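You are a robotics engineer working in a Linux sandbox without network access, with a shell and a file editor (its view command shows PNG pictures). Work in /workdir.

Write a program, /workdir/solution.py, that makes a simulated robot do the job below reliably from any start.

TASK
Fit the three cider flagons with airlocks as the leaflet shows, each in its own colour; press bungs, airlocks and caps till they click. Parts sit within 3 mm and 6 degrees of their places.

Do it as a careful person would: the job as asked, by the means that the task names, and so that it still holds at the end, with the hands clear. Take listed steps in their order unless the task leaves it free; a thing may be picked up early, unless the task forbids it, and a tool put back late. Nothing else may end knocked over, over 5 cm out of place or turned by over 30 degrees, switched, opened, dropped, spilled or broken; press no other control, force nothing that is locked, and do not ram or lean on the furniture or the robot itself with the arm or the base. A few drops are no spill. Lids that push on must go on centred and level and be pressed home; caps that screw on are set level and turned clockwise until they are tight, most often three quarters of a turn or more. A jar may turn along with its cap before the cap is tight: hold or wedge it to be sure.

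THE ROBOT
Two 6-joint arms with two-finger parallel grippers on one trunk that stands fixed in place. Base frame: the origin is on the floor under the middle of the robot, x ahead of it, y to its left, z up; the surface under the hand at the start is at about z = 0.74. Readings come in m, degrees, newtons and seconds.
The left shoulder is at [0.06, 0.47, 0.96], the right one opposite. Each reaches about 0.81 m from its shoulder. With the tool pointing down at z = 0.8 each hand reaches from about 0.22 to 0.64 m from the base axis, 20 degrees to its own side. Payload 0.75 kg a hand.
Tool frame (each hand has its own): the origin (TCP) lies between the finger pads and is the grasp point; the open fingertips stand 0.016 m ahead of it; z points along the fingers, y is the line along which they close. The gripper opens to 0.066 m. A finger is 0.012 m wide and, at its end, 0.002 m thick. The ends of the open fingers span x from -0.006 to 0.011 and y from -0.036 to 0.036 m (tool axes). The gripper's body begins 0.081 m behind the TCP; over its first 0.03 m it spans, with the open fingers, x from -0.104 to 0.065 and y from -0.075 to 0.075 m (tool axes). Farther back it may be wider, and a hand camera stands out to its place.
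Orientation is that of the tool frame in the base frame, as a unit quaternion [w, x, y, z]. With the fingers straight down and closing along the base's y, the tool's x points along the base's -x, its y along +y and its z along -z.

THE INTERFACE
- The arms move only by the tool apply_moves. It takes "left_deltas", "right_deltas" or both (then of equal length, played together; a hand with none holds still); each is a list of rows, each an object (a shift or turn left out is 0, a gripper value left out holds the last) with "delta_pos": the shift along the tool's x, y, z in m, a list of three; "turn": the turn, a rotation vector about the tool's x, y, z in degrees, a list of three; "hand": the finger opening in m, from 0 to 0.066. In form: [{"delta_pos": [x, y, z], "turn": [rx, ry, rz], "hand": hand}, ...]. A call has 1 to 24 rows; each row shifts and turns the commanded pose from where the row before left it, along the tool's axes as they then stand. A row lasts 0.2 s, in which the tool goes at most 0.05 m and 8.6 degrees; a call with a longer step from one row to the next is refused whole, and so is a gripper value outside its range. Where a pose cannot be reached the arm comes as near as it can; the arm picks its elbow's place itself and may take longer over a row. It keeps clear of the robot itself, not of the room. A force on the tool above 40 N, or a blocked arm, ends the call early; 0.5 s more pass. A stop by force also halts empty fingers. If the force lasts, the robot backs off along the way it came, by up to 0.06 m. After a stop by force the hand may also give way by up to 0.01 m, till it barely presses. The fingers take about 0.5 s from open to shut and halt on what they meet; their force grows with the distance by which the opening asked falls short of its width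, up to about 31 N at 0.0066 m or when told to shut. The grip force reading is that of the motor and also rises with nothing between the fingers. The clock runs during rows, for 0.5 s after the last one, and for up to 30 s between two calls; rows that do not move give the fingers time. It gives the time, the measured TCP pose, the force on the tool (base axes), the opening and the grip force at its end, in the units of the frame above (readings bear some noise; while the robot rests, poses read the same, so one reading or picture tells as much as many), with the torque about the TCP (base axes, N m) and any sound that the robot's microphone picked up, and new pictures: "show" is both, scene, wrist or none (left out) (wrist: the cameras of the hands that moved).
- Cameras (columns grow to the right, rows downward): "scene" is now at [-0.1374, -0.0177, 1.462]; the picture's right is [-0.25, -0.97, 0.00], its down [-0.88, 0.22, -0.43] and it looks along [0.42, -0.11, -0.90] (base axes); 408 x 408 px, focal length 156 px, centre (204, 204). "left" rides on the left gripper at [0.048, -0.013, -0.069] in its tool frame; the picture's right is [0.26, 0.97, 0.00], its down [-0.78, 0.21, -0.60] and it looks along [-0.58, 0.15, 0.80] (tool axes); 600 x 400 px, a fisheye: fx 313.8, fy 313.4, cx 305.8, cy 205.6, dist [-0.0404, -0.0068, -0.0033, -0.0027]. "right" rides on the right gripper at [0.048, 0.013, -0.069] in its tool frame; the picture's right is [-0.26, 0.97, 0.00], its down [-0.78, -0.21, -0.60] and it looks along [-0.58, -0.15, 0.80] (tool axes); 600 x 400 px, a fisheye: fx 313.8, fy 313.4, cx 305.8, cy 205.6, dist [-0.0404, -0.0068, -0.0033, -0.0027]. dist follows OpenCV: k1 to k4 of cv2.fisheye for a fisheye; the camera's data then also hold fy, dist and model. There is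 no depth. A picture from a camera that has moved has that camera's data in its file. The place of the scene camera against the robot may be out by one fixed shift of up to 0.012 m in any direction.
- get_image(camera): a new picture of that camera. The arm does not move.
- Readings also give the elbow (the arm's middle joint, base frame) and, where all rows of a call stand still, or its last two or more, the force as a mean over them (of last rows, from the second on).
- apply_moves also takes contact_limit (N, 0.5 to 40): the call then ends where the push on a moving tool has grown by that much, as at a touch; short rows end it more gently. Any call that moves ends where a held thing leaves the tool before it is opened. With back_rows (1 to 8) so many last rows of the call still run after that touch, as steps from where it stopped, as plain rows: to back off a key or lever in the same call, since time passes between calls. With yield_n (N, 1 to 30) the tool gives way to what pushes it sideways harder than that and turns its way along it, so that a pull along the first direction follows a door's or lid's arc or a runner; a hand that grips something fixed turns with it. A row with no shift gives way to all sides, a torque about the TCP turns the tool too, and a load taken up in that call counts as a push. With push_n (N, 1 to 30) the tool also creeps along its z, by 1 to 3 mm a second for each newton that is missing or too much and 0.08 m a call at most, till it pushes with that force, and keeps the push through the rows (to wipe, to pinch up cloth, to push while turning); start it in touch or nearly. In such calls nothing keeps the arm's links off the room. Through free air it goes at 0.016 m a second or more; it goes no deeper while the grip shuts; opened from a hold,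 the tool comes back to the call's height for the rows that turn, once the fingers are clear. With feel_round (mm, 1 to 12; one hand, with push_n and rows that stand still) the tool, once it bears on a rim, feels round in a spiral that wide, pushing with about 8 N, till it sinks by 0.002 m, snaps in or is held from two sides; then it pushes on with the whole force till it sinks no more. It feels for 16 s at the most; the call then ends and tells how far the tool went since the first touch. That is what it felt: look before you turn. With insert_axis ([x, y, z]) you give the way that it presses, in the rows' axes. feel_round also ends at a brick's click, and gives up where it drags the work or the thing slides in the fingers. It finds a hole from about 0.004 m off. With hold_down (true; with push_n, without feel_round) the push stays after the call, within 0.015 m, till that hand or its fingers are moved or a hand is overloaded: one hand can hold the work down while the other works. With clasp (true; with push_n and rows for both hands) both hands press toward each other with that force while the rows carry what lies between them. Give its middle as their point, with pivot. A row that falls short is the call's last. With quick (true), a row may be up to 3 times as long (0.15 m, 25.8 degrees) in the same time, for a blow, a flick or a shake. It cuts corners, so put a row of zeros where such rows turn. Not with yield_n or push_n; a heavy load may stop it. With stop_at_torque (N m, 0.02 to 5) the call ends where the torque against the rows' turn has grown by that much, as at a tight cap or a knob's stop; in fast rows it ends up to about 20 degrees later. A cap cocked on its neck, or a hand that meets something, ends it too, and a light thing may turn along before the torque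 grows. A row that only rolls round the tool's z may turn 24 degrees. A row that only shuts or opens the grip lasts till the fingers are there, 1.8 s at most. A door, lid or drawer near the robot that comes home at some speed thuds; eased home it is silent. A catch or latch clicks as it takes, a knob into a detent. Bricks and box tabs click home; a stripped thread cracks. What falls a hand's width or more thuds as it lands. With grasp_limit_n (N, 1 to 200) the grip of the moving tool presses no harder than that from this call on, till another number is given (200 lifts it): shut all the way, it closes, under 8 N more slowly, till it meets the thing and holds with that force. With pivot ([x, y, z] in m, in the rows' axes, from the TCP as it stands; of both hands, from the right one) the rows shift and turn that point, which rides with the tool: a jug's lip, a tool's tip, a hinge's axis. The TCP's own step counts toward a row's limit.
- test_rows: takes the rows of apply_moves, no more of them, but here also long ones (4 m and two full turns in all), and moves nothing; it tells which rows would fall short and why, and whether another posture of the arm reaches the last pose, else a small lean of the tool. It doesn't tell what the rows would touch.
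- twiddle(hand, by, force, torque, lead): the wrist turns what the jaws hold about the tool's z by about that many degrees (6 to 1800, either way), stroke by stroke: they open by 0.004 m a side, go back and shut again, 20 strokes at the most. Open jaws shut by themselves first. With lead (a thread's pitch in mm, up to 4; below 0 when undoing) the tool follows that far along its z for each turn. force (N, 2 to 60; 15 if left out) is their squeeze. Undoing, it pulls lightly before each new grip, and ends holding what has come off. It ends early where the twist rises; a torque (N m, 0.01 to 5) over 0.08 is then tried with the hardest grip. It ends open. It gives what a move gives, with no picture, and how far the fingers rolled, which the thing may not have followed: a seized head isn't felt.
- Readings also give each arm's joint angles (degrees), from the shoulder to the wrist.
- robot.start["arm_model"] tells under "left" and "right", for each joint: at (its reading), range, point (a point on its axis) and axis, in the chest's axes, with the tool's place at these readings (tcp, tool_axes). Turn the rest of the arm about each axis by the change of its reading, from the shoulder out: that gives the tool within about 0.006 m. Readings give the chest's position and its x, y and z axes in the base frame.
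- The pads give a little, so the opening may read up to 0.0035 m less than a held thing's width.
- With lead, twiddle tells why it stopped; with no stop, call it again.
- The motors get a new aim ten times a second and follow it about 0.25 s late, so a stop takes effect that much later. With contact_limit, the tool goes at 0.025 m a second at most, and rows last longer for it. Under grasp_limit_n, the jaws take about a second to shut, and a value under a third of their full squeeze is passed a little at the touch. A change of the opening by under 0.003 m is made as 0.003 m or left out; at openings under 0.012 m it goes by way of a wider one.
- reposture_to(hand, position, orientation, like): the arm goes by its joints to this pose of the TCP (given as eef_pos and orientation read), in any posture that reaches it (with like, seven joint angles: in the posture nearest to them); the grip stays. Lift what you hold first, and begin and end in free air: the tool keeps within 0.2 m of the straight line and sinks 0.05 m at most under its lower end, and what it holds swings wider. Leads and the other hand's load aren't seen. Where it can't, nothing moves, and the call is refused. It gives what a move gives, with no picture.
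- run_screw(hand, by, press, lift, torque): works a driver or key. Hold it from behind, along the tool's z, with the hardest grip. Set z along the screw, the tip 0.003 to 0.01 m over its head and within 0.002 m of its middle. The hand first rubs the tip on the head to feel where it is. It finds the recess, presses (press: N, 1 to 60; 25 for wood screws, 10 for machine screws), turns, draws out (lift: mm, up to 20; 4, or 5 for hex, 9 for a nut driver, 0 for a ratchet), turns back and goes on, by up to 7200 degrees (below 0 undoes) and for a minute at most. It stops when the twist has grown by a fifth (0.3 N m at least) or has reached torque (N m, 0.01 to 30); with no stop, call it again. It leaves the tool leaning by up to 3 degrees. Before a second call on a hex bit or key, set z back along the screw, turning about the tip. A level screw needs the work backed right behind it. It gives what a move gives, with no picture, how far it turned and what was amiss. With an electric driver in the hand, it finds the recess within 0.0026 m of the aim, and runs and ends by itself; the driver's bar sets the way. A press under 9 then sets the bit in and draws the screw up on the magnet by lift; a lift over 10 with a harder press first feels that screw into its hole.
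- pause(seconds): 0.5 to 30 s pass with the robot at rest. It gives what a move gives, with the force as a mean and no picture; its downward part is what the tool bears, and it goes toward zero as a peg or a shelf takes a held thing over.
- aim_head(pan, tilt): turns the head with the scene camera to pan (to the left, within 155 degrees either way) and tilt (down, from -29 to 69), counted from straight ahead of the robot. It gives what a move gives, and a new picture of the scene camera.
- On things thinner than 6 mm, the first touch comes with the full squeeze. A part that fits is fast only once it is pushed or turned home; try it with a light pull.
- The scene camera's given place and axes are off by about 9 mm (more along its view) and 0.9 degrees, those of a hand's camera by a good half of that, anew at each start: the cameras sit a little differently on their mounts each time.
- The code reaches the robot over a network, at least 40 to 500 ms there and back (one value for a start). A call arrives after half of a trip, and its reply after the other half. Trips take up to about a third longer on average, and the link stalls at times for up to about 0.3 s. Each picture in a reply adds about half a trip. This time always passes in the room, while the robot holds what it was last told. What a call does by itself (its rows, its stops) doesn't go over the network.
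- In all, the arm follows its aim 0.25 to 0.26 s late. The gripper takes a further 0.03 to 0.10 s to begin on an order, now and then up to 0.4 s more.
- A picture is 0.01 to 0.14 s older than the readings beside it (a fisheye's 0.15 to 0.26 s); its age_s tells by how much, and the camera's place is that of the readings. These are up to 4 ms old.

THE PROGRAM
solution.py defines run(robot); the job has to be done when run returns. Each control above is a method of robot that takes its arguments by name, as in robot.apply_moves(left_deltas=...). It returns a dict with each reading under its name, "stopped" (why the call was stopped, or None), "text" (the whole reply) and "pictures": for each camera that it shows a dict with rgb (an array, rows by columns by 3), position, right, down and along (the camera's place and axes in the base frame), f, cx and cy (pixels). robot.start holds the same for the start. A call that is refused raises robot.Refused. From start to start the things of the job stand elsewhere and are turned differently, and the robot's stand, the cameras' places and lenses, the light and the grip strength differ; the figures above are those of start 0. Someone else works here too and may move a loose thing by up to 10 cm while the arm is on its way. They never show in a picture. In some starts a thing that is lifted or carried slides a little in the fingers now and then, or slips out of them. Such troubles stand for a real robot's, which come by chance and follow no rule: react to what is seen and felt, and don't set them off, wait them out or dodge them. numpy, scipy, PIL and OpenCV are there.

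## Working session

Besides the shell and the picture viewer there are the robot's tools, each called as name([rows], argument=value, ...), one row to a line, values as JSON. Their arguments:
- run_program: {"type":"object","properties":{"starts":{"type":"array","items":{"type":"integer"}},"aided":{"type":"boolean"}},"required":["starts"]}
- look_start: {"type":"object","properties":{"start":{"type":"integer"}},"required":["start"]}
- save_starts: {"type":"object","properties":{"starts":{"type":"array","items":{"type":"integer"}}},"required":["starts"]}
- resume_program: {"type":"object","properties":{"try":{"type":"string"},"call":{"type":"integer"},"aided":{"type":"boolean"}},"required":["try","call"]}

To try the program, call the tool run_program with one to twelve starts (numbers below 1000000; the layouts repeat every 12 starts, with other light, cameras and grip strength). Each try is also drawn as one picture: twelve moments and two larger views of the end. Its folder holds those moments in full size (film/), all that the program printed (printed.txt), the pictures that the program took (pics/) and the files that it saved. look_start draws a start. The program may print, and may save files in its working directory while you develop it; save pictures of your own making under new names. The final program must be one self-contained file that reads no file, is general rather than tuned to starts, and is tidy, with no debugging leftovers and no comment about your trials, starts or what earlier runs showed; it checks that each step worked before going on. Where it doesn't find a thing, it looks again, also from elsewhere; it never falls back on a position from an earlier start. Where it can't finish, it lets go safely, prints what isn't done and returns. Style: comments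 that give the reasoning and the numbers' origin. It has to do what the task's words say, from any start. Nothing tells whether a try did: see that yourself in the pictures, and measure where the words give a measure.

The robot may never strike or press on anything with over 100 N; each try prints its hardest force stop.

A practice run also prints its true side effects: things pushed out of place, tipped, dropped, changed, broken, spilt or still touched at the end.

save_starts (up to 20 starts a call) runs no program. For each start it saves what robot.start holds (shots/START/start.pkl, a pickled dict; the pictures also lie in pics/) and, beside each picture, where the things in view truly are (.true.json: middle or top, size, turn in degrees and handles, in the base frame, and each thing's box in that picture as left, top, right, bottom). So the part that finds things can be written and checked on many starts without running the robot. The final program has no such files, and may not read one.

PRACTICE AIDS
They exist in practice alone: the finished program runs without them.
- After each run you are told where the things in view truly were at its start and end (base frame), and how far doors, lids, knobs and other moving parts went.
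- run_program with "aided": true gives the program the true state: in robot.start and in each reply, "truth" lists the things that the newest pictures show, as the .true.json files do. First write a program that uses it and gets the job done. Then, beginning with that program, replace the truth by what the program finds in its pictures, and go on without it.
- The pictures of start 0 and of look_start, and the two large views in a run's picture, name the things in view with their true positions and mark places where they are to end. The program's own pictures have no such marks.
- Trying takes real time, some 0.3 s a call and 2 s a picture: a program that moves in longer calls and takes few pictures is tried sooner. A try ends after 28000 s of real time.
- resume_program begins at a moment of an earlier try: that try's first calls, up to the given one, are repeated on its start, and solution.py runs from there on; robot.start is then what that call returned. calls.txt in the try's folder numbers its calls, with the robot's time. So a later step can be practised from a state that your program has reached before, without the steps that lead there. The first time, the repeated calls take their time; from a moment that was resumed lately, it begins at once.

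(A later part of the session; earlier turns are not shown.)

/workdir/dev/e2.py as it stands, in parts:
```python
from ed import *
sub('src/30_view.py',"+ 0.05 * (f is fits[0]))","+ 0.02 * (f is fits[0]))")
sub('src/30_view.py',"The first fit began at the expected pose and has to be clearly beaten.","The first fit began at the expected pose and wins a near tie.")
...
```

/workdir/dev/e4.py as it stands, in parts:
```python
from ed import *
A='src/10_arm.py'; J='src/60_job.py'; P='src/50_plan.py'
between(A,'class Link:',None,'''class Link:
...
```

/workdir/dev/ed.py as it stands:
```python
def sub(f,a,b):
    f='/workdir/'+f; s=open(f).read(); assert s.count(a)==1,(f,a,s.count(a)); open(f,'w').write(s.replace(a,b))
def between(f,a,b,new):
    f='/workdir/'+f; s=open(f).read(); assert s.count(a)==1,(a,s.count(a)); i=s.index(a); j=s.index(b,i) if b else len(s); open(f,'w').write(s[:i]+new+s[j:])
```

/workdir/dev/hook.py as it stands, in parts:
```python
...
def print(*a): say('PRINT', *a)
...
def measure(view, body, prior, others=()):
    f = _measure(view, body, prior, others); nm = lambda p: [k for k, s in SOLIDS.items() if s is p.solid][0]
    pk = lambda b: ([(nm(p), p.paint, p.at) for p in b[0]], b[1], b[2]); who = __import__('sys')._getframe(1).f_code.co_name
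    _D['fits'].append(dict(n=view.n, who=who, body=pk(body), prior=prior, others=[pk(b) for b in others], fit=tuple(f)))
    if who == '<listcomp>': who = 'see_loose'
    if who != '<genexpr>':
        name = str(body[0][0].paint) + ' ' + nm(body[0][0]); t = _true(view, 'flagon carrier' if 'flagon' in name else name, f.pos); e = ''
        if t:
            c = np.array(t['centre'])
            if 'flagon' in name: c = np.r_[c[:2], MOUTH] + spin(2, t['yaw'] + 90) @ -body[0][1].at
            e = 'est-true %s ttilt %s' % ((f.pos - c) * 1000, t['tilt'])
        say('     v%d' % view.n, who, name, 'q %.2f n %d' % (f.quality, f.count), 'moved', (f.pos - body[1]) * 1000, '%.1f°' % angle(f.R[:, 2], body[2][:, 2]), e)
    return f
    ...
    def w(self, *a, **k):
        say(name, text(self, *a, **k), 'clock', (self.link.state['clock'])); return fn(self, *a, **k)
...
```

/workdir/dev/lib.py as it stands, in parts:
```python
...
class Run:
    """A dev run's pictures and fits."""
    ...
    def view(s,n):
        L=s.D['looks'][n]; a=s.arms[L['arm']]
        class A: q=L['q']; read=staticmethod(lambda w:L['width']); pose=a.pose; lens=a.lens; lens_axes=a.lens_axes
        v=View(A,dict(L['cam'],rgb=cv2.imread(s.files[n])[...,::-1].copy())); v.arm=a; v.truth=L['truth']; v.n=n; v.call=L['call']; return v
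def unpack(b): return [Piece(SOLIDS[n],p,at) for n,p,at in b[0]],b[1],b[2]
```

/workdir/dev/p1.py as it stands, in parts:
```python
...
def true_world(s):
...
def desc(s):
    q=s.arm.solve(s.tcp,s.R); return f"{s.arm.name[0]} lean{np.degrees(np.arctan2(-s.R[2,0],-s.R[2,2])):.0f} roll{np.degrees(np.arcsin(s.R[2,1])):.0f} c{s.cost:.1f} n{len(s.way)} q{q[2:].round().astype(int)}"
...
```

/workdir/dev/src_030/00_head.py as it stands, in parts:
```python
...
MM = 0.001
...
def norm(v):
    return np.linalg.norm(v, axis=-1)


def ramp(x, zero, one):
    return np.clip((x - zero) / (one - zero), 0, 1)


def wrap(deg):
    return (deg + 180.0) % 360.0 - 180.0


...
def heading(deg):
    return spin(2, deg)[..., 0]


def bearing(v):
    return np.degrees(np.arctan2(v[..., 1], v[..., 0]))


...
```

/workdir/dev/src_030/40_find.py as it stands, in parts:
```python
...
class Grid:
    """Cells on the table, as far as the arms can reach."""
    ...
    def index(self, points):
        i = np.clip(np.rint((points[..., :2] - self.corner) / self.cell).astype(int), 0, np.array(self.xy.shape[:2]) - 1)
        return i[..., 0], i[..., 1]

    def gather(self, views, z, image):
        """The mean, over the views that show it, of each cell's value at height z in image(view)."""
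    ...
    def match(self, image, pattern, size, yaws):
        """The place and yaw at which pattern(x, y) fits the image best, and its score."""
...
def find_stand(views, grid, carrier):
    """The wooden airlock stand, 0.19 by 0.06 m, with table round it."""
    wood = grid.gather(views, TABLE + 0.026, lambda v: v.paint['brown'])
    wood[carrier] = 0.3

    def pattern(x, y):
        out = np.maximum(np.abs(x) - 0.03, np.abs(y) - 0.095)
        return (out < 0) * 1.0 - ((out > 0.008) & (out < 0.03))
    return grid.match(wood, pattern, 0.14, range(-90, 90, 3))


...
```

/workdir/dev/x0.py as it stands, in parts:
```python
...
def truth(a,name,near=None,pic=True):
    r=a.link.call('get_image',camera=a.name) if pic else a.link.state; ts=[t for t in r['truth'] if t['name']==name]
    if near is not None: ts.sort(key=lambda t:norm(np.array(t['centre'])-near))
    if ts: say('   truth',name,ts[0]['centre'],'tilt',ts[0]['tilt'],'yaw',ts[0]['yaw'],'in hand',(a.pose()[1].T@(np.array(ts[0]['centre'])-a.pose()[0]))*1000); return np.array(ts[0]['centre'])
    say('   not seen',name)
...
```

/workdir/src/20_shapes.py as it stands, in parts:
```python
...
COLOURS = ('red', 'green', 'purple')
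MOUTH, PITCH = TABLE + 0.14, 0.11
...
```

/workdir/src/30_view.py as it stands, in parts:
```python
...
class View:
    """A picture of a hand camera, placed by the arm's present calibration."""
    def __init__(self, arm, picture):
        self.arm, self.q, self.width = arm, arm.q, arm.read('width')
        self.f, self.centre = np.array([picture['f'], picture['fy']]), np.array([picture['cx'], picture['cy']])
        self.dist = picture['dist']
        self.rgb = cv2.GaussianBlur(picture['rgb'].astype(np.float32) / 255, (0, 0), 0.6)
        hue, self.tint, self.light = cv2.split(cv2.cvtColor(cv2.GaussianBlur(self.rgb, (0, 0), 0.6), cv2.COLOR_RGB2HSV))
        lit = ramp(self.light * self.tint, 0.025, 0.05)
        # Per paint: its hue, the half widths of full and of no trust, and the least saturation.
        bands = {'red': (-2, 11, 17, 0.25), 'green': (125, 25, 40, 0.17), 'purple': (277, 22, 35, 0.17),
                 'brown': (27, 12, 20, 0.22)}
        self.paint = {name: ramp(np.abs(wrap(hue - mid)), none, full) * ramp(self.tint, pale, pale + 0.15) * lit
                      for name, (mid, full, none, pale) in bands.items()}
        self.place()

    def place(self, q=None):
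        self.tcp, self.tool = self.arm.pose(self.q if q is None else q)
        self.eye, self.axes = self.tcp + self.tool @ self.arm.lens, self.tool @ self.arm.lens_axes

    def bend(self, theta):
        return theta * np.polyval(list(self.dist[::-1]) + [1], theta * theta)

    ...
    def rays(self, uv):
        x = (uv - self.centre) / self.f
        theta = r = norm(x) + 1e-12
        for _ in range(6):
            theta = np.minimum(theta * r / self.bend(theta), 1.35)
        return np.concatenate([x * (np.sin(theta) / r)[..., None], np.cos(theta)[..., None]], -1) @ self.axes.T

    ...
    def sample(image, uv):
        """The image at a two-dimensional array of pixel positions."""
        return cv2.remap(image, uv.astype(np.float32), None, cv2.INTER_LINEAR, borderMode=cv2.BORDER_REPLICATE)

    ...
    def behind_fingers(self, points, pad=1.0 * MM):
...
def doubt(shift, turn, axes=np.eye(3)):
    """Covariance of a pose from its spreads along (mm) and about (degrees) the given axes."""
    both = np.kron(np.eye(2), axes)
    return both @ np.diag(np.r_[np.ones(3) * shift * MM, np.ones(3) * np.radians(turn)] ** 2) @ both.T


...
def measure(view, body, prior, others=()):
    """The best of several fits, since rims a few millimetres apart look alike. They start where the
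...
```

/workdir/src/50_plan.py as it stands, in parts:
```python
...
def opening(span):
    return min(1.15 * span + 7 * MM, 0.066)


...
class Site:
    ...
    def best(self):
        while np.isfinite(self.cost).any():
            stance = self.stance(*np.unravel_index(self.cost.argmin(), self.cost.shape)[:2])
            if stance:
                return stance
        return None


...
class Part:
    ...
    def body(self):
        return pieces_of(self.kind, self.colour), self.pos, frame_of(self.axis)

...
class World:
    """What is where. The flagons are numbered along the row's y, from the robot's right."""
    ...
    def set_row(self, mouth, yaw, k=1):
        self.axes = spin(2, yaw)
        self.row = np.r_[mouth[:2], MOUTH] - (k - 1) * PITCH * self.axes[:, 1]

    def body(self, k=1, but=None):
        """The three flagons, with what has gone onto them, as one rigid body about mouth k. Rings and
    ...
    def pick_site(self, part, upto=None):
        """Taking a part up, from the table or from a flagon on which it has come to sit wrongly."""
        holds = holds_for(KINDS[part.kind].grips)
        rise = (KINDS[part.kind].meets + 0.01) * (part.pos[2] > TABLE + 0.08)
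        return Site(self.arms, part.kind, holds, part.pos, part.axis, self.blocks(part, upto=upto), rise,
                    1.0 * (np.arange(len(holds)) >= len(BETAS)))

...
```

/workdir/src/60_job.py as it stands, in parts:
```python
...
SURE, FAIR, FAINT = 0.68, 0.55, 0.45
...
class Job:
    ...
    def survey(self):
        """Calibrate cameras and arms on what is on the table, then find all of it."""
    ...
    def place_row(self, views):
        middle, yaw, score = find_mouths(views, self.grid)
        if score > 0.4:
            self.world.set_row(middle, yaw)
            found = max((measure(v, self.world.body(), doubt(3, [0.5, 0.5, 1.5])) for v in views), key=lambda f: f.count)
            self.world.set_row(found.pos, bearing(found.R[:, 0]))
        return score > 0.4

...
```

View /workdir/v/a.png

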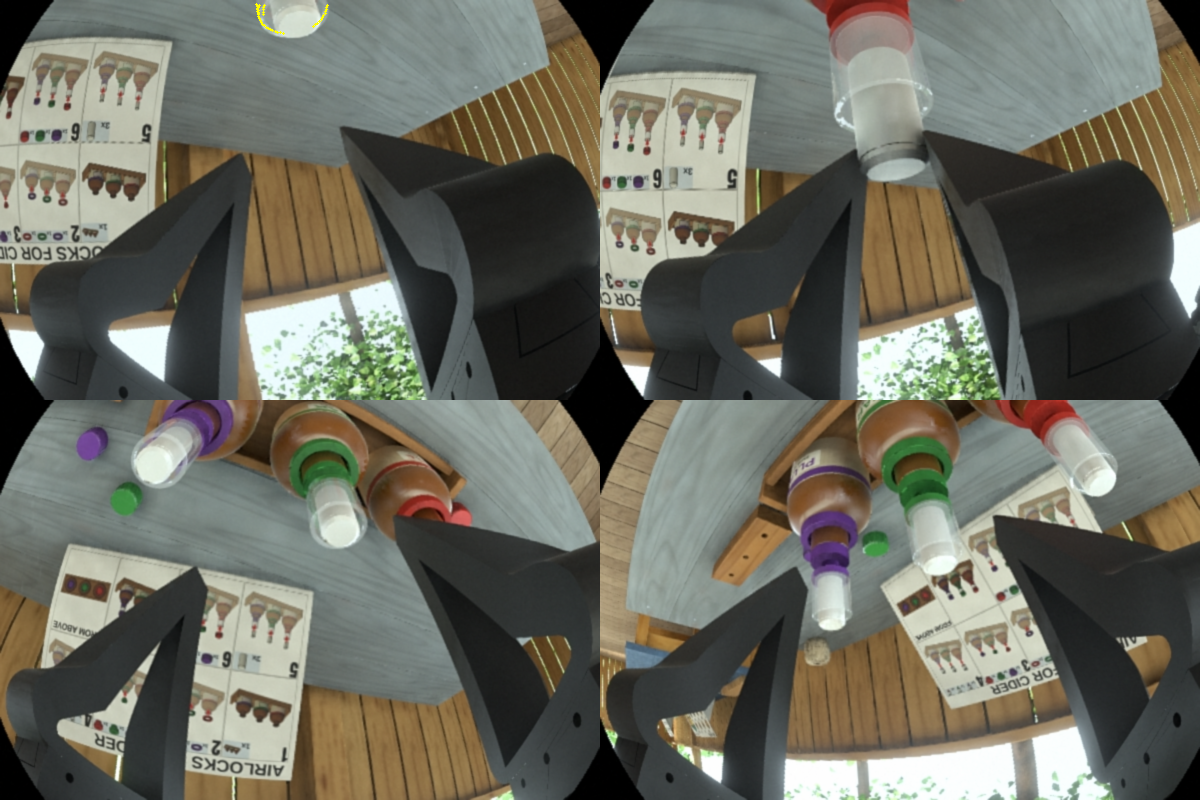

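```bash
cd /workdir; grep -n "row \[" runs/031_start27/log.txt runs/029_start3/log.txt | head -3 | cut -c1-420; grep -A12 "take green airlock" runs/029_start3/log.txt | cut -c1-170 | head -30; echo; grep -A12 "take green airlock" runs/031_start27/log.txt | cut -c1-170 | head -30; grep -E "take|swing|prepare" runs/031_start27/log.txt | cut -c1-100 | head -30; cd dev; python p1.py 3
```

```text
runs/031_start27/log.txt:1:44 row [506.2  51.4 880. ] -0.19373231051850998 ['purple', 'green', 'red'] [(array([ 496., -274.]), -3), (array([822.4, 109.9]), -12)] [array([-0.9, -0.1, -0.2,  2. ,  1.4, -1.1]), array([-0.3,  0.3, -0.5,  0.8, -3. , -2.7])] [array([ 47.4,  12. , -64.7]), array([ 44.6, -12.3, -59.4])]
runs/031_start27/log.txt:61:118 swing -1 94 row [506.2  51.4 880. ] yaw -0.2 clock 242.7
runs/031_start27/log.txt:84:150 found row [460.   61.9 880. ] -15.428974080116006
124 take green airlock [ 729.8 -203.7  757. ] clock 259.8
124 arrive right lean 0 roll -45 cost 8.6 q [  18   67   46   24   24 -124] clock 259.8
127      v26 see_loose green airlock q 0.87 n 202 moved [-4.3 -0.8  4.7] 1.2° est-true [ 2.4 -4.5  4.7] ttilt 90
128        go5 z 784.8 miss [ 0.3  1.  -1.2] F [-16.7  -3.1   4. ] 
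129      v27 see_loose green airlock q 0.84 n 172 moved [0.  0.6 4.3] 0.5° est-true [ 2.5 -3.9  4.3] ttilt 90
130        go1 z 777.3 miss [ 0.1  1.4 -0.8] F [-17.5  -5.4   4.6] 
131        go1 z 777.3 miss [-0.5  0.3 -2.9] F [18.9  4.8 -7.7] 
132        go1 z 777.3 miss [-0.9  0.  -3.1] F [15.5  3.8 -6.2] 
133        go1 z 777.3 miss [-1.  -1.  -2.6] F [-1.1  1.2 -4.7] 
134        go1 z 777.3 miss [ 0.3 -0.4  0.6] F [11.2  3.4 -6. ] 
135        go1 z 770.5 miss [-1.7  2.  -0.6] F [-17.3  -4.5   4.1] 
136        go1 z 770.5 miss [ 0.5  0.5 -1.4] F [-11.1  -1.8   4.8] 
137        go1 z 770.5 miss [-0.  -0.5 -1.7] F [13.7  4.  -8.2] 
--
445 take green airlock [ 550. -450.  757.] clock 832.2
445 arrive right lean -0 roll -0 cost 0.1 q [ 5 42 84 -2 52 95] clock 832.2
449      v76 see_loose green airlock q 0.77 n 347 moved [2.2 0.5 3.8] 1.4° est-true [ 1.2 -5.5  3.8] ttilt 90
450        go5 z 790.8 miss [0.2 1.5 0.5] F [ 3.9 -0.6  3.5] 
451      v77 see_loose green airlock q 0.77 n 333 moved [-0.   0.1  3.8] 0.5° est-true [ 1.1 -5.4  3.8] ttilt 90
452        go1 z 780.8 miss [0.6 0.9 0.3] F [-1.8  0.2  3.1] 
453        go1 z 770.8 miss [-0.7  0.6 -1.8] F [-8.9 -0.4  3. ] 
454        go1 z 770.8 miss [-0.4  0.1 -2.3] F [-1.1  0.5 -2.1] 
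455        go1 z 770.8 miss [ 0.1  0.3 -0.8] F [ 1.6 -0.1 -6.3] 
456        grip 33.0 27.5
458      v78 see_held green airlock q 0.75 n 327 moved [-0.2 -0.   1.2] 0.6° est-true [ 1.1 -5.2  3.5] ttilt 90
458 insert 1 clock 858.3
458 arrive right lean -91 roll 0 cost 0.7 q [  64   56   66 -118   55  -49] clock 858.3

239 take green airlock [ 730.2 -203.7  757. ] clock 445.6
239 arrive right lean 0 roll -45 cost 8.6 q [  18   67   46   24   24 -124] clock 445.6
243        go5 z 780.1 miss [-1.3 -4.1 -3.2] F [-17.   -3.7   3.3] 
244      v43 see_loose green airlock q 0.82 n 160 moved [-4.3  0.   5.1] 1.0° est-true [ 2.9 -3.7  5.1] ttilt 90
245        go1 z 778.1 miss [ 0.3 -1.9 -0.5] F [-15.1  -5.7   5.4] 
246        go1 z 778.1 miss [-0.3 -2.6 -3.2] F [-13.5  -1.8   4.2] 
247        go1 z 778.1 miss [-0.3 -1.2 -2.9] F [19.4  5.9 -6.5] 
248        go1 z 778.1 miss [-0.1 -1.5  0.3] F [-3.1 -1.2 -4.4] 
249        go1 z 778.1 miss [-0.6  0.  -1.5] F [13.2  3.4 -3. ] 
250        go1 z 771.3 miss [0.9 1.5 1.5] F [-17.2  -4.1   5.2] 
251        go1 z 771.3 miss [ 1.  -0.9 -0.4] F [18.3  6.5 -6.9] 
252        go1 z 771.3 miss [-0.6 -0.6 -2.7] F [20.4  4.8 -6.9] 
253        go1 z 771.3 miss [-0.6 -0.7 -2.4] F [11.5  2.7 -7.3] 
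--
257 take green airlock [ 725.9 -203.7  757. ] clock 485.0
257 arrive right lean 5 roll -45 cost 9.5 q [  17   67   46   33   28 -132] clock 485.0
260      v44 see_loose green airlock q 0.11 n 47 moved [7.5 0.2 5.2] 7.7° est-true [ -7.7 -15.6   5.2] ttilt 90
260      v44 see_loose green airlock q 0.81 n 211 moved [-0.  -0.1  0. ] 0.0° est-true [ 3.2 -3.7  5.4] ttilt 90
260      v44 see_loose green airlock q 0.81 n 186 moved [10.3 11.3  0.7] 4.4° est-true [ 2.7 -4.2  5.9] ttilt 90
260 PRINT moving the green airlock: the green airlock has been moved
260 take red cap [ 652.1 -226.2  751.5] clock 502.4
260 arrive right lean 20 roll 0 cost 0.0 q [24 59 53 -2 47  1] clock 502.4
263      v45 see_loose red cap q 0.77 n 136 moved [-1.6 -1.7  4.8] 0.1° est-true [ 4.5 -3.9  5.3] ttilt 0
264        go5 z 790.4 miss [0.8 0.2 0.6] F [2.9 0.9 3.5] 
265      v46 see_loose red cap q 0.85 n 139 moved [-0.1 -0.1  4.7] 0.1° est-true [ 4.3 -4.   5.2] ttilt 0
266        go1 z 780.3 miss [-0.1  0.4  0.8] F [-0.9 -0.3  2.5] 
267        go1 z 770.3 miss [-0.  -0.7  1.4] F [-13.9  -6.    2.8] 
44 prepare ring clock 72.8
44 take purple ring [377.1 110.6 746. ] clock 72.8
68 take purple bung [383.8 225.2 753. ] clock 143.3
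78 take purple bung [364.2 308.  753. ] clock 168.1
96 take purple cap [405.8 -97.  751.5] clock 200.2
118 swing -1 94 row [506.2  51.4 880. ] yaw -0.2 clock 242.7
150 swing 1 92 row [460.   61.9 880. ] yaw -15.4 clock 293.4
176 swing 1 42 row [434.5  71.1 880. ] yaw -6.9 clock 331.0
198 take white bell [604.1 115.4 761.5] clock 365.1
216 take green cap [624.6  -8.8 751.5] clock 399.7
239 take green airlock [ 730.2 -203.7  757. ] clock 445.6
257 take green airlock [ 725.9 -203.7  757. ] clock 485.0
260 take red cap [ 652.1 -226.2  751.5] clock 502.4
278 swing 1 -95 row [412.7  76.1 880. ] yaw 0.4 clock 536.7
306 swing -1 -89 row [458.1  73.2 880. ] yaw -14.3 clock 587.0
336 take green ring [706.3 522.4 746. ] clock 642.0
372 take purple ring [ 580. -230.  746.] clock 693.7
415 take red ring [433. 335. 746.] clock 758.9
446 prepare bung clock 807.3
446 take green bung [544.1 355.2 753. ] clock 807.3
489 take purple bung [540. 440. 753.] clock 876.4
542 take red bung [372.2 426.  753. ] clock 964.0
591 prepare airlock clock 1037.5
3 t 5.1
  green airlock [ 0.72 -0.2 ] now r lean5 roll-45 c7.0 n7 q[  44   34   30 -133] | later 7.0
  white bell [0.6  0.12] now None | later None
  green cap [ 0.62 -0.01] now None | later None
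```

look_start(start=27)

```text
clock: 0.0
left_eef_pos: [0.3736, 0.3189, 1.0361]
left_orientation: [-0.004, 0.001, 1.0, 0.003]
left_ft_force: [-0.6, -0.4, -0.3]
left_wrist_torque: [-0.01, 0.0, -0.03]
left_width: 0.066
left_grasp_force: 0.0
left_joint angles: [25.8, -1.5, 0.0, 96.4, 0.0, 85.8, 25.7]
left_elbow: [0.1059, 0.448, 1.2611]
right_eef_pos: [0.4003, -0.5942, 0.9944]
right_orientation: [-0.017, 0.001, 1.0, 0.005]
right_ft_force: [-0.3, 0.3, 0.8]
right_wrist_torque: [-0.04, -0.03, -0.06]
right_width: 0.066
right_grasp_force: 0.1
right_joint angles: [-20.0, 3.2, 0.0, 98.8, -0.1, 80.1, -20.0]
right_elbow: [0.132, -0.4959, 1.256]
chest position: [0.0001, 0.0001, 0.9599]
chest axes: [[1.0, 0.0, 0.0], [0.0, 1.0, 0.0], [0.0, 0.0, 1.0]]
head pan, tilt: [-2.1, 50.6]
pictures: runs/039_start27/pics/000_scene.png, runs/039_start27/pics/000_right.png, runs/039_start27/pics/000_left.png
```

```bash
cd /workdir; awk '$1>=253 && $1<=260' runs/031_start27/log.txt | cut -c1-170; awk '$1>=137 && $1<=160' runs/029_start3/log.txt | cut -c1-170 | head -24;  cd dev; python - <<'E'
from lib import *
R=Run('031_start27')
for n in (43,44,45):
    v=R.view(n)
    for t in v.truth:
        if 'green airlock' in t['name']: print(n,t['centre'],t['yaw'],t['tilt'])
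for c in range(242,258):
    d=R.D['calls'][c-1]; print(c,d['right_eef_pos'],d['right_width'],d['right_grasp_force'],d['right_ft_force'])
E
```

```text
253        go1 z 771.3 miss [-0.6 -0.7 -2.4] F [11.5  2.7 -7.3] 
254        go1 z 771.3 miss [0.2 0.3 2.1] F [17.9  4.  -7.3] 
255        grip 0.0 24.5
256 PRINT moving the green airlock: the grip on the green airlock failed
257 take green airlock [ 725.9 -203.7  757. ] clock 485.0
257 arrive right lean 5 roll -45 cost 9.5 q [  17   67   46   33   28 -132] clock 485.0
260      v44 see_loose green airlock q 0.11 n 47 moved [7.5 0.2 5.2] 7.7° est-true [ -7.7 -15.6   5.2] ttilt 90
260      v44 see_loose green airlock q 0.81 n 211 moved [-0.  -0.1  0. ] 0.0° est-true [ 3.2 -3.7  5.4] ttilt 90
260      v44 see_loose green airlock q 0.81 n 186 moved [10.3 11.3  0.7] 4.4° est-true [ 2.7 -4.2  5.9] ttilt 90
260 PRINT moving the green airlock: the green airlock has been moved
260 take red cap [ 652.1 -226.2  751.5] clock 502.4
260 arrive right lean 20 roll 0 cost 0.0 q [24 59 53 -2 47  1] clock 502.4
137        go1 z 770.5 miss [-0.  -0.5 -1.7] F [13.7  4.  -8.2] 
138        go1 z 770.5 miss [-0.5 -0.8 -1.9] F [19.9  4.7 -7. ] 
139        go1 z 770.5 miss [-0.2  1.3  0.1] F [17.6  5.6 -6.4] 
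140        grip 7.6 28.4
142      v28 see_held green airlock q 0.76 n 56 moved [-1.9  1.4  0.1] 1.4° est-true [ 1.6 -3.6  4.7] ttilt 90
142 put_down [ 550. -450.  757.] clock 295.3
142 arrive right lean -1 roll -0 cost 0.1 q [  1  42  85  -3  52 -87] clock 295.3
144        go6 z 779.5 miss [1.7 0.7 2. ] F [2.9 1.2 3.2] 
145        go1 z 769.5 miss [1.3 0.7 3.3] F [-4.3 -1.4  8.7] 
148 take white bell [603.8 114.9 761.5] clock 306.8
148 arrive left lean 20 roll 0 cost 9.0 q [-30  66  35 -12  66  36] clock 306.8
152      v29 see_loose white bell q 0.91 n 161 moved [0.1 1.7 4.1] 0.6° est-true [6.9 0.6 4.6] ttilt 0
153        go5 z 812.6 miss [-1.5  1.4 -2.6] F [ 3.2 -2.6  2.9] 
154      v30 see_loose white bell q 0.90 n 179 moved [ 0.  -0.4  3.4] 0.5° est-true [6.9 0.2 3.9] ttilt 0
155        go1 z 801.9 miss [-1.6  0.8 -2.2] F [-20.2  11.9   2.7] 
156        go1 z 801.9 miss [-1.5  0.6 -1.7] F [-19.4  11.8   1.5] 
157        go1 z 801.9 miss [-0.6 -0.5 -1. ] F [-21.9  12.7   2. ] 
158        go1 z 801.9 miss [-2.2  1.4 -2.9] F [ 23.5 -12.9  -3.2] 
159        go1 z 801.9 miss [-1.1  0.7 -0.6] F [-21.7  10.8   2. ] 
160        go1 z 792.0 miss [-0.6  0.8 -0.6] F [-19.5  12.    3.3] 
43 [0.723, -0.2, 0.757] -58.0 90
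44 [0.741, -0.188, 0.757] 34.0 90
45 [0.741, -0.188, 0.757] 34.0 90
242 [0.6983, -0.2315, 0.8031] 0.017 0.1 [0.0, -0.2, 3.0]
243 [0.7168, -0.2315, 0.7725] 0.017 0.0 [-17.0, -3.7, 3.3]
244 [0.7169, -0.2315, 0.7726] 0.017 0.1 [-15.2, -3.2, 3.9]
245 [0.7195, -0.2251, 0.7736] 0.017 0.1 [-15.1, -5.7, 5.4]
246 [0.7189, -0.2259, 0.7708] 0.017 0.0 [-13.5, -1.8, 4.2]
247 [0.7189, -0.2246, 0.771] 0.017 0.0 [19.4, 5.9, -6.5]
248 [0.7191, -0.2248, 0.7742] 0.017 0.2 [-3.1, -1.2, -4.4]
249 [0.7185, -0.2233, 0.7724] 0.017 0.0 [13.2, 3.4, -3.0]
250 [0.7245, -0.2159, 0.7687] 0.017 0.0 [-17.2, -4.1, 5.2]
251 [0.7246, -0.2182, 0.7668] 0.017 0.0 [18.3, 6.5, -6.9]
252 [0.723, -0.218, 0.7645] 0.017 0.1 [20.4, 4.8, -6.9]
253 [0.723, -0.2181, 0.7648] 0.017 0.1 [11.5, 2.7, -7.3]
254 [0.7238, -0.2171, 0.7692] 0.017 0.0 [17.9, 4.0, -7.3]
255 [0.7235, -0.2165, 0.7694] 0.0 24.5 [20.2, 5.7, -6.9]
256 [0.7238, -0.2183, 0.7691] 0.017 0.2 [10.8, 2.6, -6.0]
257 [0.6893, -0.2277, 0.8137] 0.017 0.1 [16.9, 3.6, -5.6]
```

```bash
cd /workdir/dev; cat > e5.py <<'E'
from ed import *
sub('src/50_plan.py',"""    return min(1.15 * span + 7 * MM, 0.066)""","""    \"\"\"Room for the arm's scatter, which is up to 4 mm at full reach.\"\"\"
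    return np.clip(1.15 * span + 7 * MM, 0.026, 0.066)""")
E
python e5.py; cat > p7.py <<'E'
from p1 import *
W=true_world(3); p=[p for p in W.parts if p.name=='green airlock'][0]
W.parts=[x for x in W.parts if x.name!='red cap']
print(p.pos,p.axis,desc(W.pick_site(p).best()))
for r in (.66,.69,.71,.725,.74,.76):
    out=[]
    for yaw in range(0,360,30):
        p.pos=np.r_[W.arms[0].shoulder[:2]+r*heading(10)[:2],.757]; p.axis=heading(10+yaw)
        s=W.pick_site(p).best(); out.append('%4.1f%s'%(s.cost,'s' if s.hold.span<.01 else 'c') if s else '  -  ')
    print(r,*out)
for nm in ('red ring','red bung','white bell','green cap'):
    p=[p for p in W.parts if p.name==nm][0]; out=[]; old=p.pos
    for r in (.69,.71,.725,.74,.76,.78):
        p.pos=np.r_[W.arms[0].shoulder[:2]+r*heading(-10)[:2],p.pos[2]]; s=W.pick_site(p).best(); out.append('%4.1f'%s.cost if s else '  - ')
    print(nm,*out); p.pos=old
E
python p7.py
```

```text
[ 0.72 -0.2   0.76] [-0.53  0.85 -0.  ] r lean-0 roll-45 c6.5 n7 q[  48   25   25 -124]
0.66  0.2c  2.4c  8.7c  5.5s  3.2s  1.3s  1.2s  1.6s  8.5s 11.6c  7.9c  0.6c
0.69  1.8s  4.0s  3.6s  3.1s  7.6s  1.7c  0.2c  6.8c  5.9s  5.4s  9.3s  4.6s
0.71  1.2s  2.6s  5.2s 14.8s   -    2.3c  1.2c  5.9c   -   11.3s  5.8s  2.1s
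0.725  2.3s  3.9s   -     -     -    4.2c  2.7c  5.7c   -     -     -    3.9s
0.74 10.2s  9.2s   -     -     -     -   11.2c  9.9c   -     -     -     -  
0.76   -     -     -     -     -     -     -     -     -     -     -     -  
red ring  2.4  3.9  5.5   -    -    - 
red bung  0.3  1.0  2.2   -    -    - 
white bell  0.1  0.5  1.3  2.6   -    - 
green cap  0.5  1.4  2.7   -    -    - 
```

```bash
cd /workdir/dev; cp -r ../src src_039; cat > e6.py <<'E'
from ed import *
sub('src/30_view.py',"""        self.rgb = cv2.GaussianBlur(picture['rgb'].astype(np.float32) / 255, (0, 0), 0.6)
""","""        self.place()
        # The fingers are a neutral grey, so their colour is the cast of the light and the camera.
        rgb = cv2.GaussianBlur(picture['rgb'].astype(np.float32) / 255, (0, 0), 0.6)
        uv = np.stack(np.mgrid[0:rgb.shape[1]:8, 0:rgb.shape[0]:8], -1)
        grey = self.sample(rgb, uv)[self.behind_fingers(self.eye + 0.2 * self.rays(uv), -2 * MM) & (norm(uv - self.centre) < 0.9 * self.f[0])]
        cast = np.median((grey + 0.001) / (grey.mean(1)[:, None] + 0.001), 0)
        self.rgb = np.minimum(rgb / cast, 1)
""")
sub('src/30_view.py',"""                      for name, (mid, full, none, pale) in bands.items()}
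        self.place()
""","""                      for name, (mid, full, none, pale) in bands.items()}
""")
E
python e6.py; sed -i 's/class A: q=L\[.q.\]; read/class A: q=L["q"]; read/' lib.py; python h1.py 031_start{24,25,29,31,32} 030_start10
cat > q1.py <<'E'
# refit logged first fits with the present code; quality by kind and paint, old against new
from lib import *
acc={}
for name in sys.argv[2:]:
    R=Run(name); last=None; v=None; k=0
    for f in R.fits:
        key=(f['n'],f['who'])
        if key==last or f['who'] not in('see_held','see_loose','see_row','see_fitted'): last=key; continue
        last=key; k+=1
        if k%int(sys.argv[1]): continue
        if v is None or v.n!=f['n']: v=R.view(f['n'])
        b=unpack(f['body']); g=measure(v,b,f['prior'],[unpack(o) for o in f['others']])
        acc.setdefault((f['who'],f['body'][0][0][0],str(b[0][0].paint)),[]).append((f['fit'][3],g.quality,norm(g.pos-f['fit'][0])*1000))
        if g.quality<f['fit'][3]-.1 or (norm(g.pos-f['fit'][0])>.0015 and f['fit'][3]>.6): print(name,f['n'],f['who'],f['body'][0][0][:2],'%.2f -> %.2f moved %.1f'%(f['fit'][3],g.quality,norm(g.pos-f['fit'][0])*1000))
for k,a in sorted(acc.items()):
    a=np.array(a); print(*k,len(a),'mean',a[:,:2].mean(0),'p10',np.percentile(a[:,:2],10,0))
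E
time python q1.py 3 031_start{24,29,31,32}
```

```text
031_start24 r  r h [2 3 5] s 0.66 g h [120 125 131] s 0.50 p h [265 267 273] s 0.51  finger [1.01 1.   0.98] 0.16
031_start25 r  r h [2 3 4] s 0.67 g h [122 126 129] s 0.48 p h [267 269 272] s 0.50  finger [1.04 1.   0.95] 0.15
031_start25 l  g h [122 123 125] s 0.52 p h [270 274 275] s 0.50  finger [1.05 1.   0.93] 0.18
031_start29 r  r h [-110    0    6] s 0.14 g h [119 136 196] s 0.12 p h [264 266 271] s 0.52  finger [1.   1.   0.99] 0.15
031_start29 l  r h [2 3 5] s 0.69 g h [121 125 128] s 0.52 p h [270 271 273] s 0.59  finger [1.02 1.   0.97] 0.16
031_start31 r  g h [124 129 165] s 0.46 p h [268 270 274] s 0.51  finger [1.   1.   0.98] 0.21
031_start31 l  g h [118 122 126] s 0.48  finger [1.04 1.   0.98] 0.18
031_start32 r  r h [2 4 5] s 0.71 g h [121 126 129] s 0.48 p h [265 268 272] s 0.52  finger [1.03 1.   0.96] 0.15
031_start32 l  r h [3 4 5] s 0.77  finger [1.01 1.   0.98] 0.18
030_start10 r  r h [-18   4  11] s 0.20 g h [120 130 147] s 0.11 p h [264 267 273] s 0.51  finger [1.01 1.   0.99] 0.15
030_start10 l  r h [2 3 4] s 0.70 g h [119 123 126] s 0.49 p h [271 273 276] s 0.57  finger [1.01 1.   0.98] 0.16
031_start32 59 see_fitted ('bung', 'red') 0.64 -> 0.66 moved 2.0
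see_fitted airlock red 3 mean [0.76 0.76] p10 [0.73 0.75]
see_fitted bell white 4 mean [0.84 0.84] p10 [0.81 0.82]
see_fitted bung red 3 mean [0.66 0.67] p10 [0.64 0.66]
see_fitted cap green 1 mean [0.8  0.81] p10 [0.8  0.81]
see_fitted cap purple 2 mean [0.79 0.77] p10 [0.77 0.72]
see_fitted cap red 1 mean [0.79 0.81] p10 [0.79 0.81]
see_fitted ring red 3 mean [0.74 0.74] p10 [0.69 0.68]
see_held airlock green 7 mean [0.72 0.75] p10 [0.64 0.62]
see_held airlock purple 3 mean [0.72 0.78] p10 [0.67 0.73]
see_held airlock red 3 mean [0.82 0.79] p10 [0.8  0.78]
see_held bell white 17 mean [0.89 0.89] p10 [0.84 0.84]
see_held bung green 6 mean [0.89 0.89] p10 [0.86 0.86]
see_held bung purple 3 mean [0.86 0.87] p10 [0.84 0.84]
see_held bung red 3 mean [0.79 0.81] p10 [0.78 0.81]
see_held cap green 4 mean [0.86 0.88] p10 [0.84 0.85]
see_held cap purple 3 mean [0.78 0.83] p10 [0.72 0.76]
see_held cap red 5 mean [0.83 0.88] p10 [0.78 0.85]
see_held ring green 8 mean [0.9  0.91] p10 [0.85 0.89]
see_held ring purple 17 mean [0.64 0.9 ] p10 [0.42 0.82]
see_held ring red 3 mean [0.79 0.78] p10 [0.74 0.73]
see_loose airlock purple 4 mean [0.81 0.84] p10 [0.78 0.82]
see_loose airlock red 3 mean [0.82 0.78] p10 [0.8  0.76]
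see_loose bell white 3 mean [0.91 0.9 ] p10 [0.89 0.88]
see_loose bung purple 4 mean [0.97 0.97] p10 [0.94 0.95]
see_loose bung red 3 mean [0.95 0.95] p10 [0.94 0.94]
see_loose cap green 2 mean [0.84 0.84] p10 [0.82 0.82]
see_loose cap purple 3 mean [0.9  0.91] p10 [0.88 0.88]
see_loose cap red 1 mean [0.83 0.9 ] p10 [0.83 0.9 ]
see_loose ring purple 7 mean [0.82 0.95] p10 [0.72 0.93]
see_loose ring red 3 mean [0.95 0.98] p10 [0.93 0.97]
see_row flagon brown 72 mean [0.82 0.82] p10 [0.75 0.74]
real	1m1.890s
user	0m59.952s
sys	0m0.309s
```

```bash
cd /workdir/dev; sed -i "s/'purple': (277, 22, 35, 0.17)/'purple': (272, 22, 35, 0.17)/" ../src/30_view.py; cat >> lib.py <<'E'
def replay_survey(name):
    """Job after its survey, from a dev run's first pictures."""
    R=Run(name); J=Job.__new__(Job); looks=iter(range(len(R.D['looks'])))
    class RA(Arm):
        q=property(lambda s:s._q)
        def read(s,w): return s._w
        def sync(s): pass
        def follow(s,*a,**k): pass
        def grip(s,*a,**k): pass
        def look(s):
            n=next(looks); L=R.D['looks'][n]; assert L['arm']==s.name and n<18; s._q,s._w=L['q'],L['width']
            v=View(s,dict(L['cam'],rgb=cv2.imread(R.files[n])[...,::-1].copy())); v.truth=L['truth']; J.V.append(v); return v
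    J.arms=[]; J.V=[]
    for h in('right','left'):
        a=RA.__new__(RA); a.__dict__.update(R.arms[h].__dict__); a.error=np.zeros(12); a._q=np.array([0,0,90,0,60,0.]); a.shunned=[]; J.arms.append(a)
    J.world,J.grid=World(J.arms),Grid(.004); J.search=lambda:None; J.survey(); J.R=R; J.truth={}
    for v in J.V:
        for t in v.truth: J.truth[t['name']]=t
    return J
E
cat > q2.py <<'E'
from lib import *
for name in sys.argv[1:]:
    J=replay_survey(name); w=J.world; T=J.truth; errs=[]
    for p in w.parts:
        ts=[t for t in T.values() if t['name'].endswith(p.kind) or p.kind in t['name'].split()]; ts=[t for t in ts if p.kind=='bell' or t['name'].startswith(p.colour)]
        if p.pos is None: print('  LOST',p.name); continue
        e=min((p.pos-t['centre'] for t in ts),key=norm); errs.append(e)
        if norm(e)>.012: print('  off',p.name,e*1000)
    lf=T.get('leaflet'); st=T['airlock stand']
    print(name,'row',(w.row[:2]-T['flagon carrier']['centre'][:2])*1000,w.colours,'stand',(w.fixtures[0].xy-st['centre'][:2])*1000,wrap(2*(w.fixtures[0].yaw-st['yaw']-90))/2,
      'leaf',lf and (w.fixtures[1].xy-lf['centre'][:2])*1000,lf and wrap(w.fixtures[1].yaw-lf['yaw']-90),'bare %d'%w.bare(J.grid.xy).sum(),'max %.1f'%(norm(np.array(errs)).max()*1000))
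E
(python q2.py 031_start{24,25,26,27,28,29} > /tmp/a.txt &  python q2.py 031_start{30,31,32,33,34,35} > /tmp/b.txt; wait); cat /tmp/a.txt /tmp/b.txt; grep -h " row \[" ../runs/031_start*/log.txt | grep -v -E "swing|found" | cut -c1-150
```

```text
  off white bell [-218.7   173.63    0.5 ]
  off white bell [-262.35  193.02    0.5 ]
031_start24 row [-1.35 -2.46] ['purple', 'green', 'red'] stand [-3. -2.] 0.0 leaf None None bare 44036 max 325.7
  off white bell [309.5  352.89   0.5 ]
  off white bell [22.37 58.15  0.5 ]
031_start25 row [3.9  3.97] ['purple', 'green', 'red'] stand [3. 3.] -1.0 leaf None None bare 44553 max 469.4
  off white bell [ 36.55 457.87   0.5 ]
  off white bell [-12.8  373.85   0.5 ]
031_start26 row [ 5.72 -1.15] ['purple', 'green', 'red'] stand [ 3. -2.] 0.0 leaf None None bare 46689 max 459.3
  off white bell [ -8.26 124.16   0.5 ]
  off white bell [259.16 559.68   0.5 ]
031_start27 row [5.94 1.64] ['purple', 'green', 'red'] stand [ 1. -4.] -3.0 leaf None None bare 44321 max 616.8
  off white bell [-264.   316.6    0.5]
  off white bell [-314.83  132.41    0.5 ]
031_start28 row [ 4.11 -2.41] ['purple', 'green', 'red'] stand [ 1. -4.] 0.0 leaf None None bare 44553 max 412.2
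  off green airlock [14.96  2.18  0.  ]
  off white bell [ 10.48 290.93   0.5 ]
  off white bell [14.2   4.37  0.5 ]
  off white bell [-16.04 123.58   0.5 ]
  off red cap [13.83  6.12  0.5 ]
  off purple cap [13.08 -0.18  0.5 ]
031_start29 row [10.36  3.05] ['purple', 'green', 'red'] stand [11.  2.] 0.0 leaf None None bare 46203 max 291.1
  off white bell [241.13  28.87   0.5 ]
  off white bell [249.32 551.96   0.5 ]
031_start30 row [3.   2.55] ['purple', 'green', 'red'] stand [ 3. -2.] 0.0 leaf None None bare 44568 max 605.7
  off white bell [-95.86 -62.23   0.5 ]
  off white bell [-312.94   63.51    0.5 ]
031_start31 row [-4.75  5.07] ['purple', 'green', 'red'] stand [-3.  0.] 0.0 leaf None None bare 45520 max 319.3
  off white bell [ 37.52 -52.19   0.5 ]
  off white bell [111.25 -88.51   0.5 ]
031_start32 row [-0.95 -4.52] ['purple', 'green', 'red'] stand [-5. -4.] 0.0 leaf [ 0.56 -0.57] 0.0 bare 45075 max 142.2
  off red airlock [11.74  3.85  0.  ]
  off white bell [272.42 361.71   0.5 ]
  off white bell [ -7.08 221.48   0.5 ]
  off red cap [10.56  7.47  0.5 ]
031_start33 row [5.1 8.1] ['purple', 'green', 'red'] stand [9. 8.] 0.0 leaf None None bare 43695 max 452.8
  off white bell [180.78 -58.81   0.5 ]
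  off white bell [ 114.19 -168.56    0.5 ]
031_start34 row [0.79 0.49] ['purple', 'green', 'red'] stand [-1. -2.] 0.0 leaf [5.56 1.57] 1.0 bare 46256 max 203.6
  off white bell [  62.77 -115.56    0.5 ]
  off white bell [-37.8  122.15   0.5 ]
031_start35 row [2.3  1.19] ['purple', 'green', 'red'] stand [ 1. -0.] 0.0 leaf [ 4.44 -2.37] 0.0 bare 44166 max 131.5
44 row [ 398.7 -302.8  880. ] -0.260713404502913 ['purple', 'green', 'red'] [(array([ 392., -622.]), 0), (array([ 756.5, -342. ]), 0)] [array([-0.9,  
44 row [ 453.8 -196.   880. ] 0.37502621288558435 ['purple', 'green', 'red'] [(array([ 420., -526.]), -9), (array([ 788. , -244.1]), -6)] [array([-1.2
44 row [ 455.6 -101.1  880. ] -0.06244090754522629 ['purple', 'green', 'red'] [(array([ 448., -422.]), 0), (array([800.5, -70. ]), 0)] [array([ 0.1, -
44 row [506.2  51.4 880. ] -0.19373231051850998 ['purple', 'green', 'red'] [(array([ 496., -274.]), -3), (array([822.4, 109.9]), -12)] [array([-0.9, -
44 row [504.2 -51.9 880. ] -0.3463739096293061 ['purple', 'green', 'red'] [(array([ 496., -374.]), 0), (array([ 851.6, -128.6]), 8)] [array([-0.7,  0.
44 row [460.2 -96.5 880. ] 0.7509370939347313 ['purple', 'green', 'red'] [(array([ 456., -418.]), 3), (array([788.3, -11.3]), 4)] [array([ 1.3,  0.6, 
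44 row [452.7   2.6 880. ] 0.289353480099879 ['purple', 'green', 'red'] [(array([ 448., -322.]), 0), (array([732. , -19.9]), 6)] [array([-0.5, -0.3, -
44 row [495.2  54.3 880. ] 0.5842108522857383 ['purple', 'green', 'red'] [(array([ 492., -270.]), 0), (array([836.3,  -4.7]), -4)] [array([ 0.1, -0.1,
44 row [ 449.1 -254.8  880. ] -0.27761917476085113 ['purple', 'green', 'red'] [(array([ 440., -574.]), 0), (array([ 783.6, -192.6]), 8)] [array([ 0.7,
44 row [ 505.1 -142.3  880. ] 0.5218140638663465 ['purple', 'green', 'red'] [(array([ 500., -462.]), 0), (array([800.3, -71.3]), 4)] [array([-1.3, -0.
44 row [451.2   0.3 880. ] -0.20467040004701106 ['purple', 'green', 'red'] [(array([ 444., -326.]), 0), (array([783.6,  88.6]), -8)] [array([ 0.4,  0.
44 row [ 402.2 -248.5  880. ] 0.09950206021135853 ['purple', 'green', 'red'] [(array([ 396., -566.]), 0), (array([ 720.4, -321.4]), -2)] [array([-1.1,
```

```bash
cd /workdir/dev; cat > e7.py <<'E'
from ed import *
between('src/40_find.py','def find_mouths','def find_stand','''def find_necks(views, grid, ringed):
    """The middle neck and the row's yaw, from three marks a pitch apart: the coloured rings, whose
    tops are 0.016 m under the mouths, or else the mouths, as dark discs in brown rims."""
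    def coloured(view):
        return sum(view.paint[c] for c in COLOURS)

    def dark_in_brown(view):
        level = np.log(view.light + 0.02)
        return cv2.GaussianBlur(view.paint['brown'], (0, 0), 3) * ramp(cv2.GaussianBlur(level, (0, 0), 10) - level, 0.1, 0.6)
    z, image, inner, outer = (MOUTH - 0.016, coloured, (0.02, 0.028), (0.033, 0.04)) if ringed else (MOUTH, dark_in_brown, (-1, 0.01), (0.015, 0.022))

    def pattern(x, y):
        r = np.hypot(x, np.abs(np.abs(y) - PITCH / 2) - PITCH / 2)
        return ((r > inner[0]) & (r < inner[1])) * 1.0 - ((r > outer[0]) & (r < outer[1]))
    return grid.match(grid.gather(views, z, image), pattern, 0.16, range(-90, 90, 3))


''')
between('src/60_job.py','    def place_row','    def look_around','''    def place_row(self, views):
        guess = copy.copy(self.world)
        middle, yaw, score = find_necks(views, self.grid, all(p.flagon is not None for p in guess.parts if p.kind == 'ring'))
        guess.set_row(middle, yaw)
        found = max((measure(v, guess.body(), doubt(4, [0.5, 0.5, 2])) for v in views), key=lambda f: f.count)
        good = score > 0.2 and found.quality > FAIR and found.count > 150
        if good:
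            self.world.set_row(found.pos, bearing(found.R[:, 0]))
        return good

''')
E
python e7.py; sed -n 1,12p ed.py; cat > q3.py <<'E'
from lib import *
for name,n0,cnt in [(a.split(':')[0],*map(int,a.split(':')[1:])) for a in sys.argv[1:]]:
    J=replay_survey(name); R=J.R; w=J.world
    for a in J.arms: R.arms[a.name].error=a.error
    V=[R.view(n) for n in range(n0,n0+cnt)]
    T=[t for v in V for t in v.truth]
    for p in w.parts:
        for t in T:
            if t['name'].startswith(p.colour) and t['name'].endswith(p.kind) and t['centre'][2]>.84: p.flagon=w.colours.index(p.colour)
    c=[t for t in T if t['name']=='flagon carrier'][0]; print(name,[p.name for p in w.parts if p.flagon is not None])
    ringed=all(p.flagon is not None for p in w.parts if p.kind=='ring')
    for m in range(1,cnt+1):
        t0=time.time(); mid,yaw,sc=find_necks(V[:m],J.grid,ringed); ok=J.place_row(V[:m])
        print(m,(mid-c['centre'][:2])*1000,yaw,'%.2f'%sc,ok,(w.row[:2]-c['centre'][:2])*1000,'%.1f'%bearing(w.axes[:,0]),c['yaw'],'t %.1f'%(time.time()-t0))
E
python q3.py 031_start28:128:8; grep -h -B1 -A0 "found row" ../runs/031_start27/log.txt | head; grep -E "^(14[0-9]|150) .*v[0-9]+" ../runs/031_start27/log.txt | head -3
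```

```text
def sub(f,a,b):
    f='/workdir/'+f; s=open(f).read(); assert s.count(a)==1,(f,a,s.count(a)); open(f,'w').write(s.replace(a,b))
def between(f,a,b,new):
    f='/workdir/'+f; s=open(f).read(); assert s.count(a)==1,(a,s.count(a)); i=s.index(a); j=s.index(b,i) if b else len(s); open(f,'w').write(s[:i]+new+s[j:])
031_start28 ['red ring', 'green ring', 'purple ring', 'red bung', 'green bung', 'purple bung', 'red airlock', 'green airlock', 'purple airlock']
1 [ 5. -6.] 3 0.33 True [ 5.24 -4.13] 1.0 -89.0 t 1.6
2 [ 5. -6.] 0 0.51 True [ 4.21 -4.59] 1.0 -89.0 t 2.3
3 [ 1. -2.] 0 0.51 True [ 4.21 -4.59] 1.0 -89.0 t 3.2
4 [ 1. -2.] 0 0.51 True [ 4.21 -4.59] 1.0 -89.0 t 3.3
5 [ 1. -2.] 0 0.51 True [ 4.21 -4.59] 1.0 -89.0 t 3.5
6 [ 5. -6.] 0 0.61 True [ 4.21 -4.59] 1.0 -89.0 t 4.0
7 [ 5. -6.] 0 0.64 True [ 4.21 -4.59] 1.0 -89.0 t 4.8
8 [ 5. -6.] 0 0.63 True [ 4.21 -4.59] 1.0 -89.0 t 5.3
142 find_row  clock 274.6
150 found row [460.   61.9 880. ] -15.428974080116006
--
169 find_row  clock 319.8
176 found row [434.5  71.1 880. ] -6.915532576627677
--
192 find_row  clock 354.2
198 found row [412.7  76.1 880. ] 0.3843353639954105
--
299 find_row  clock 571.5
```

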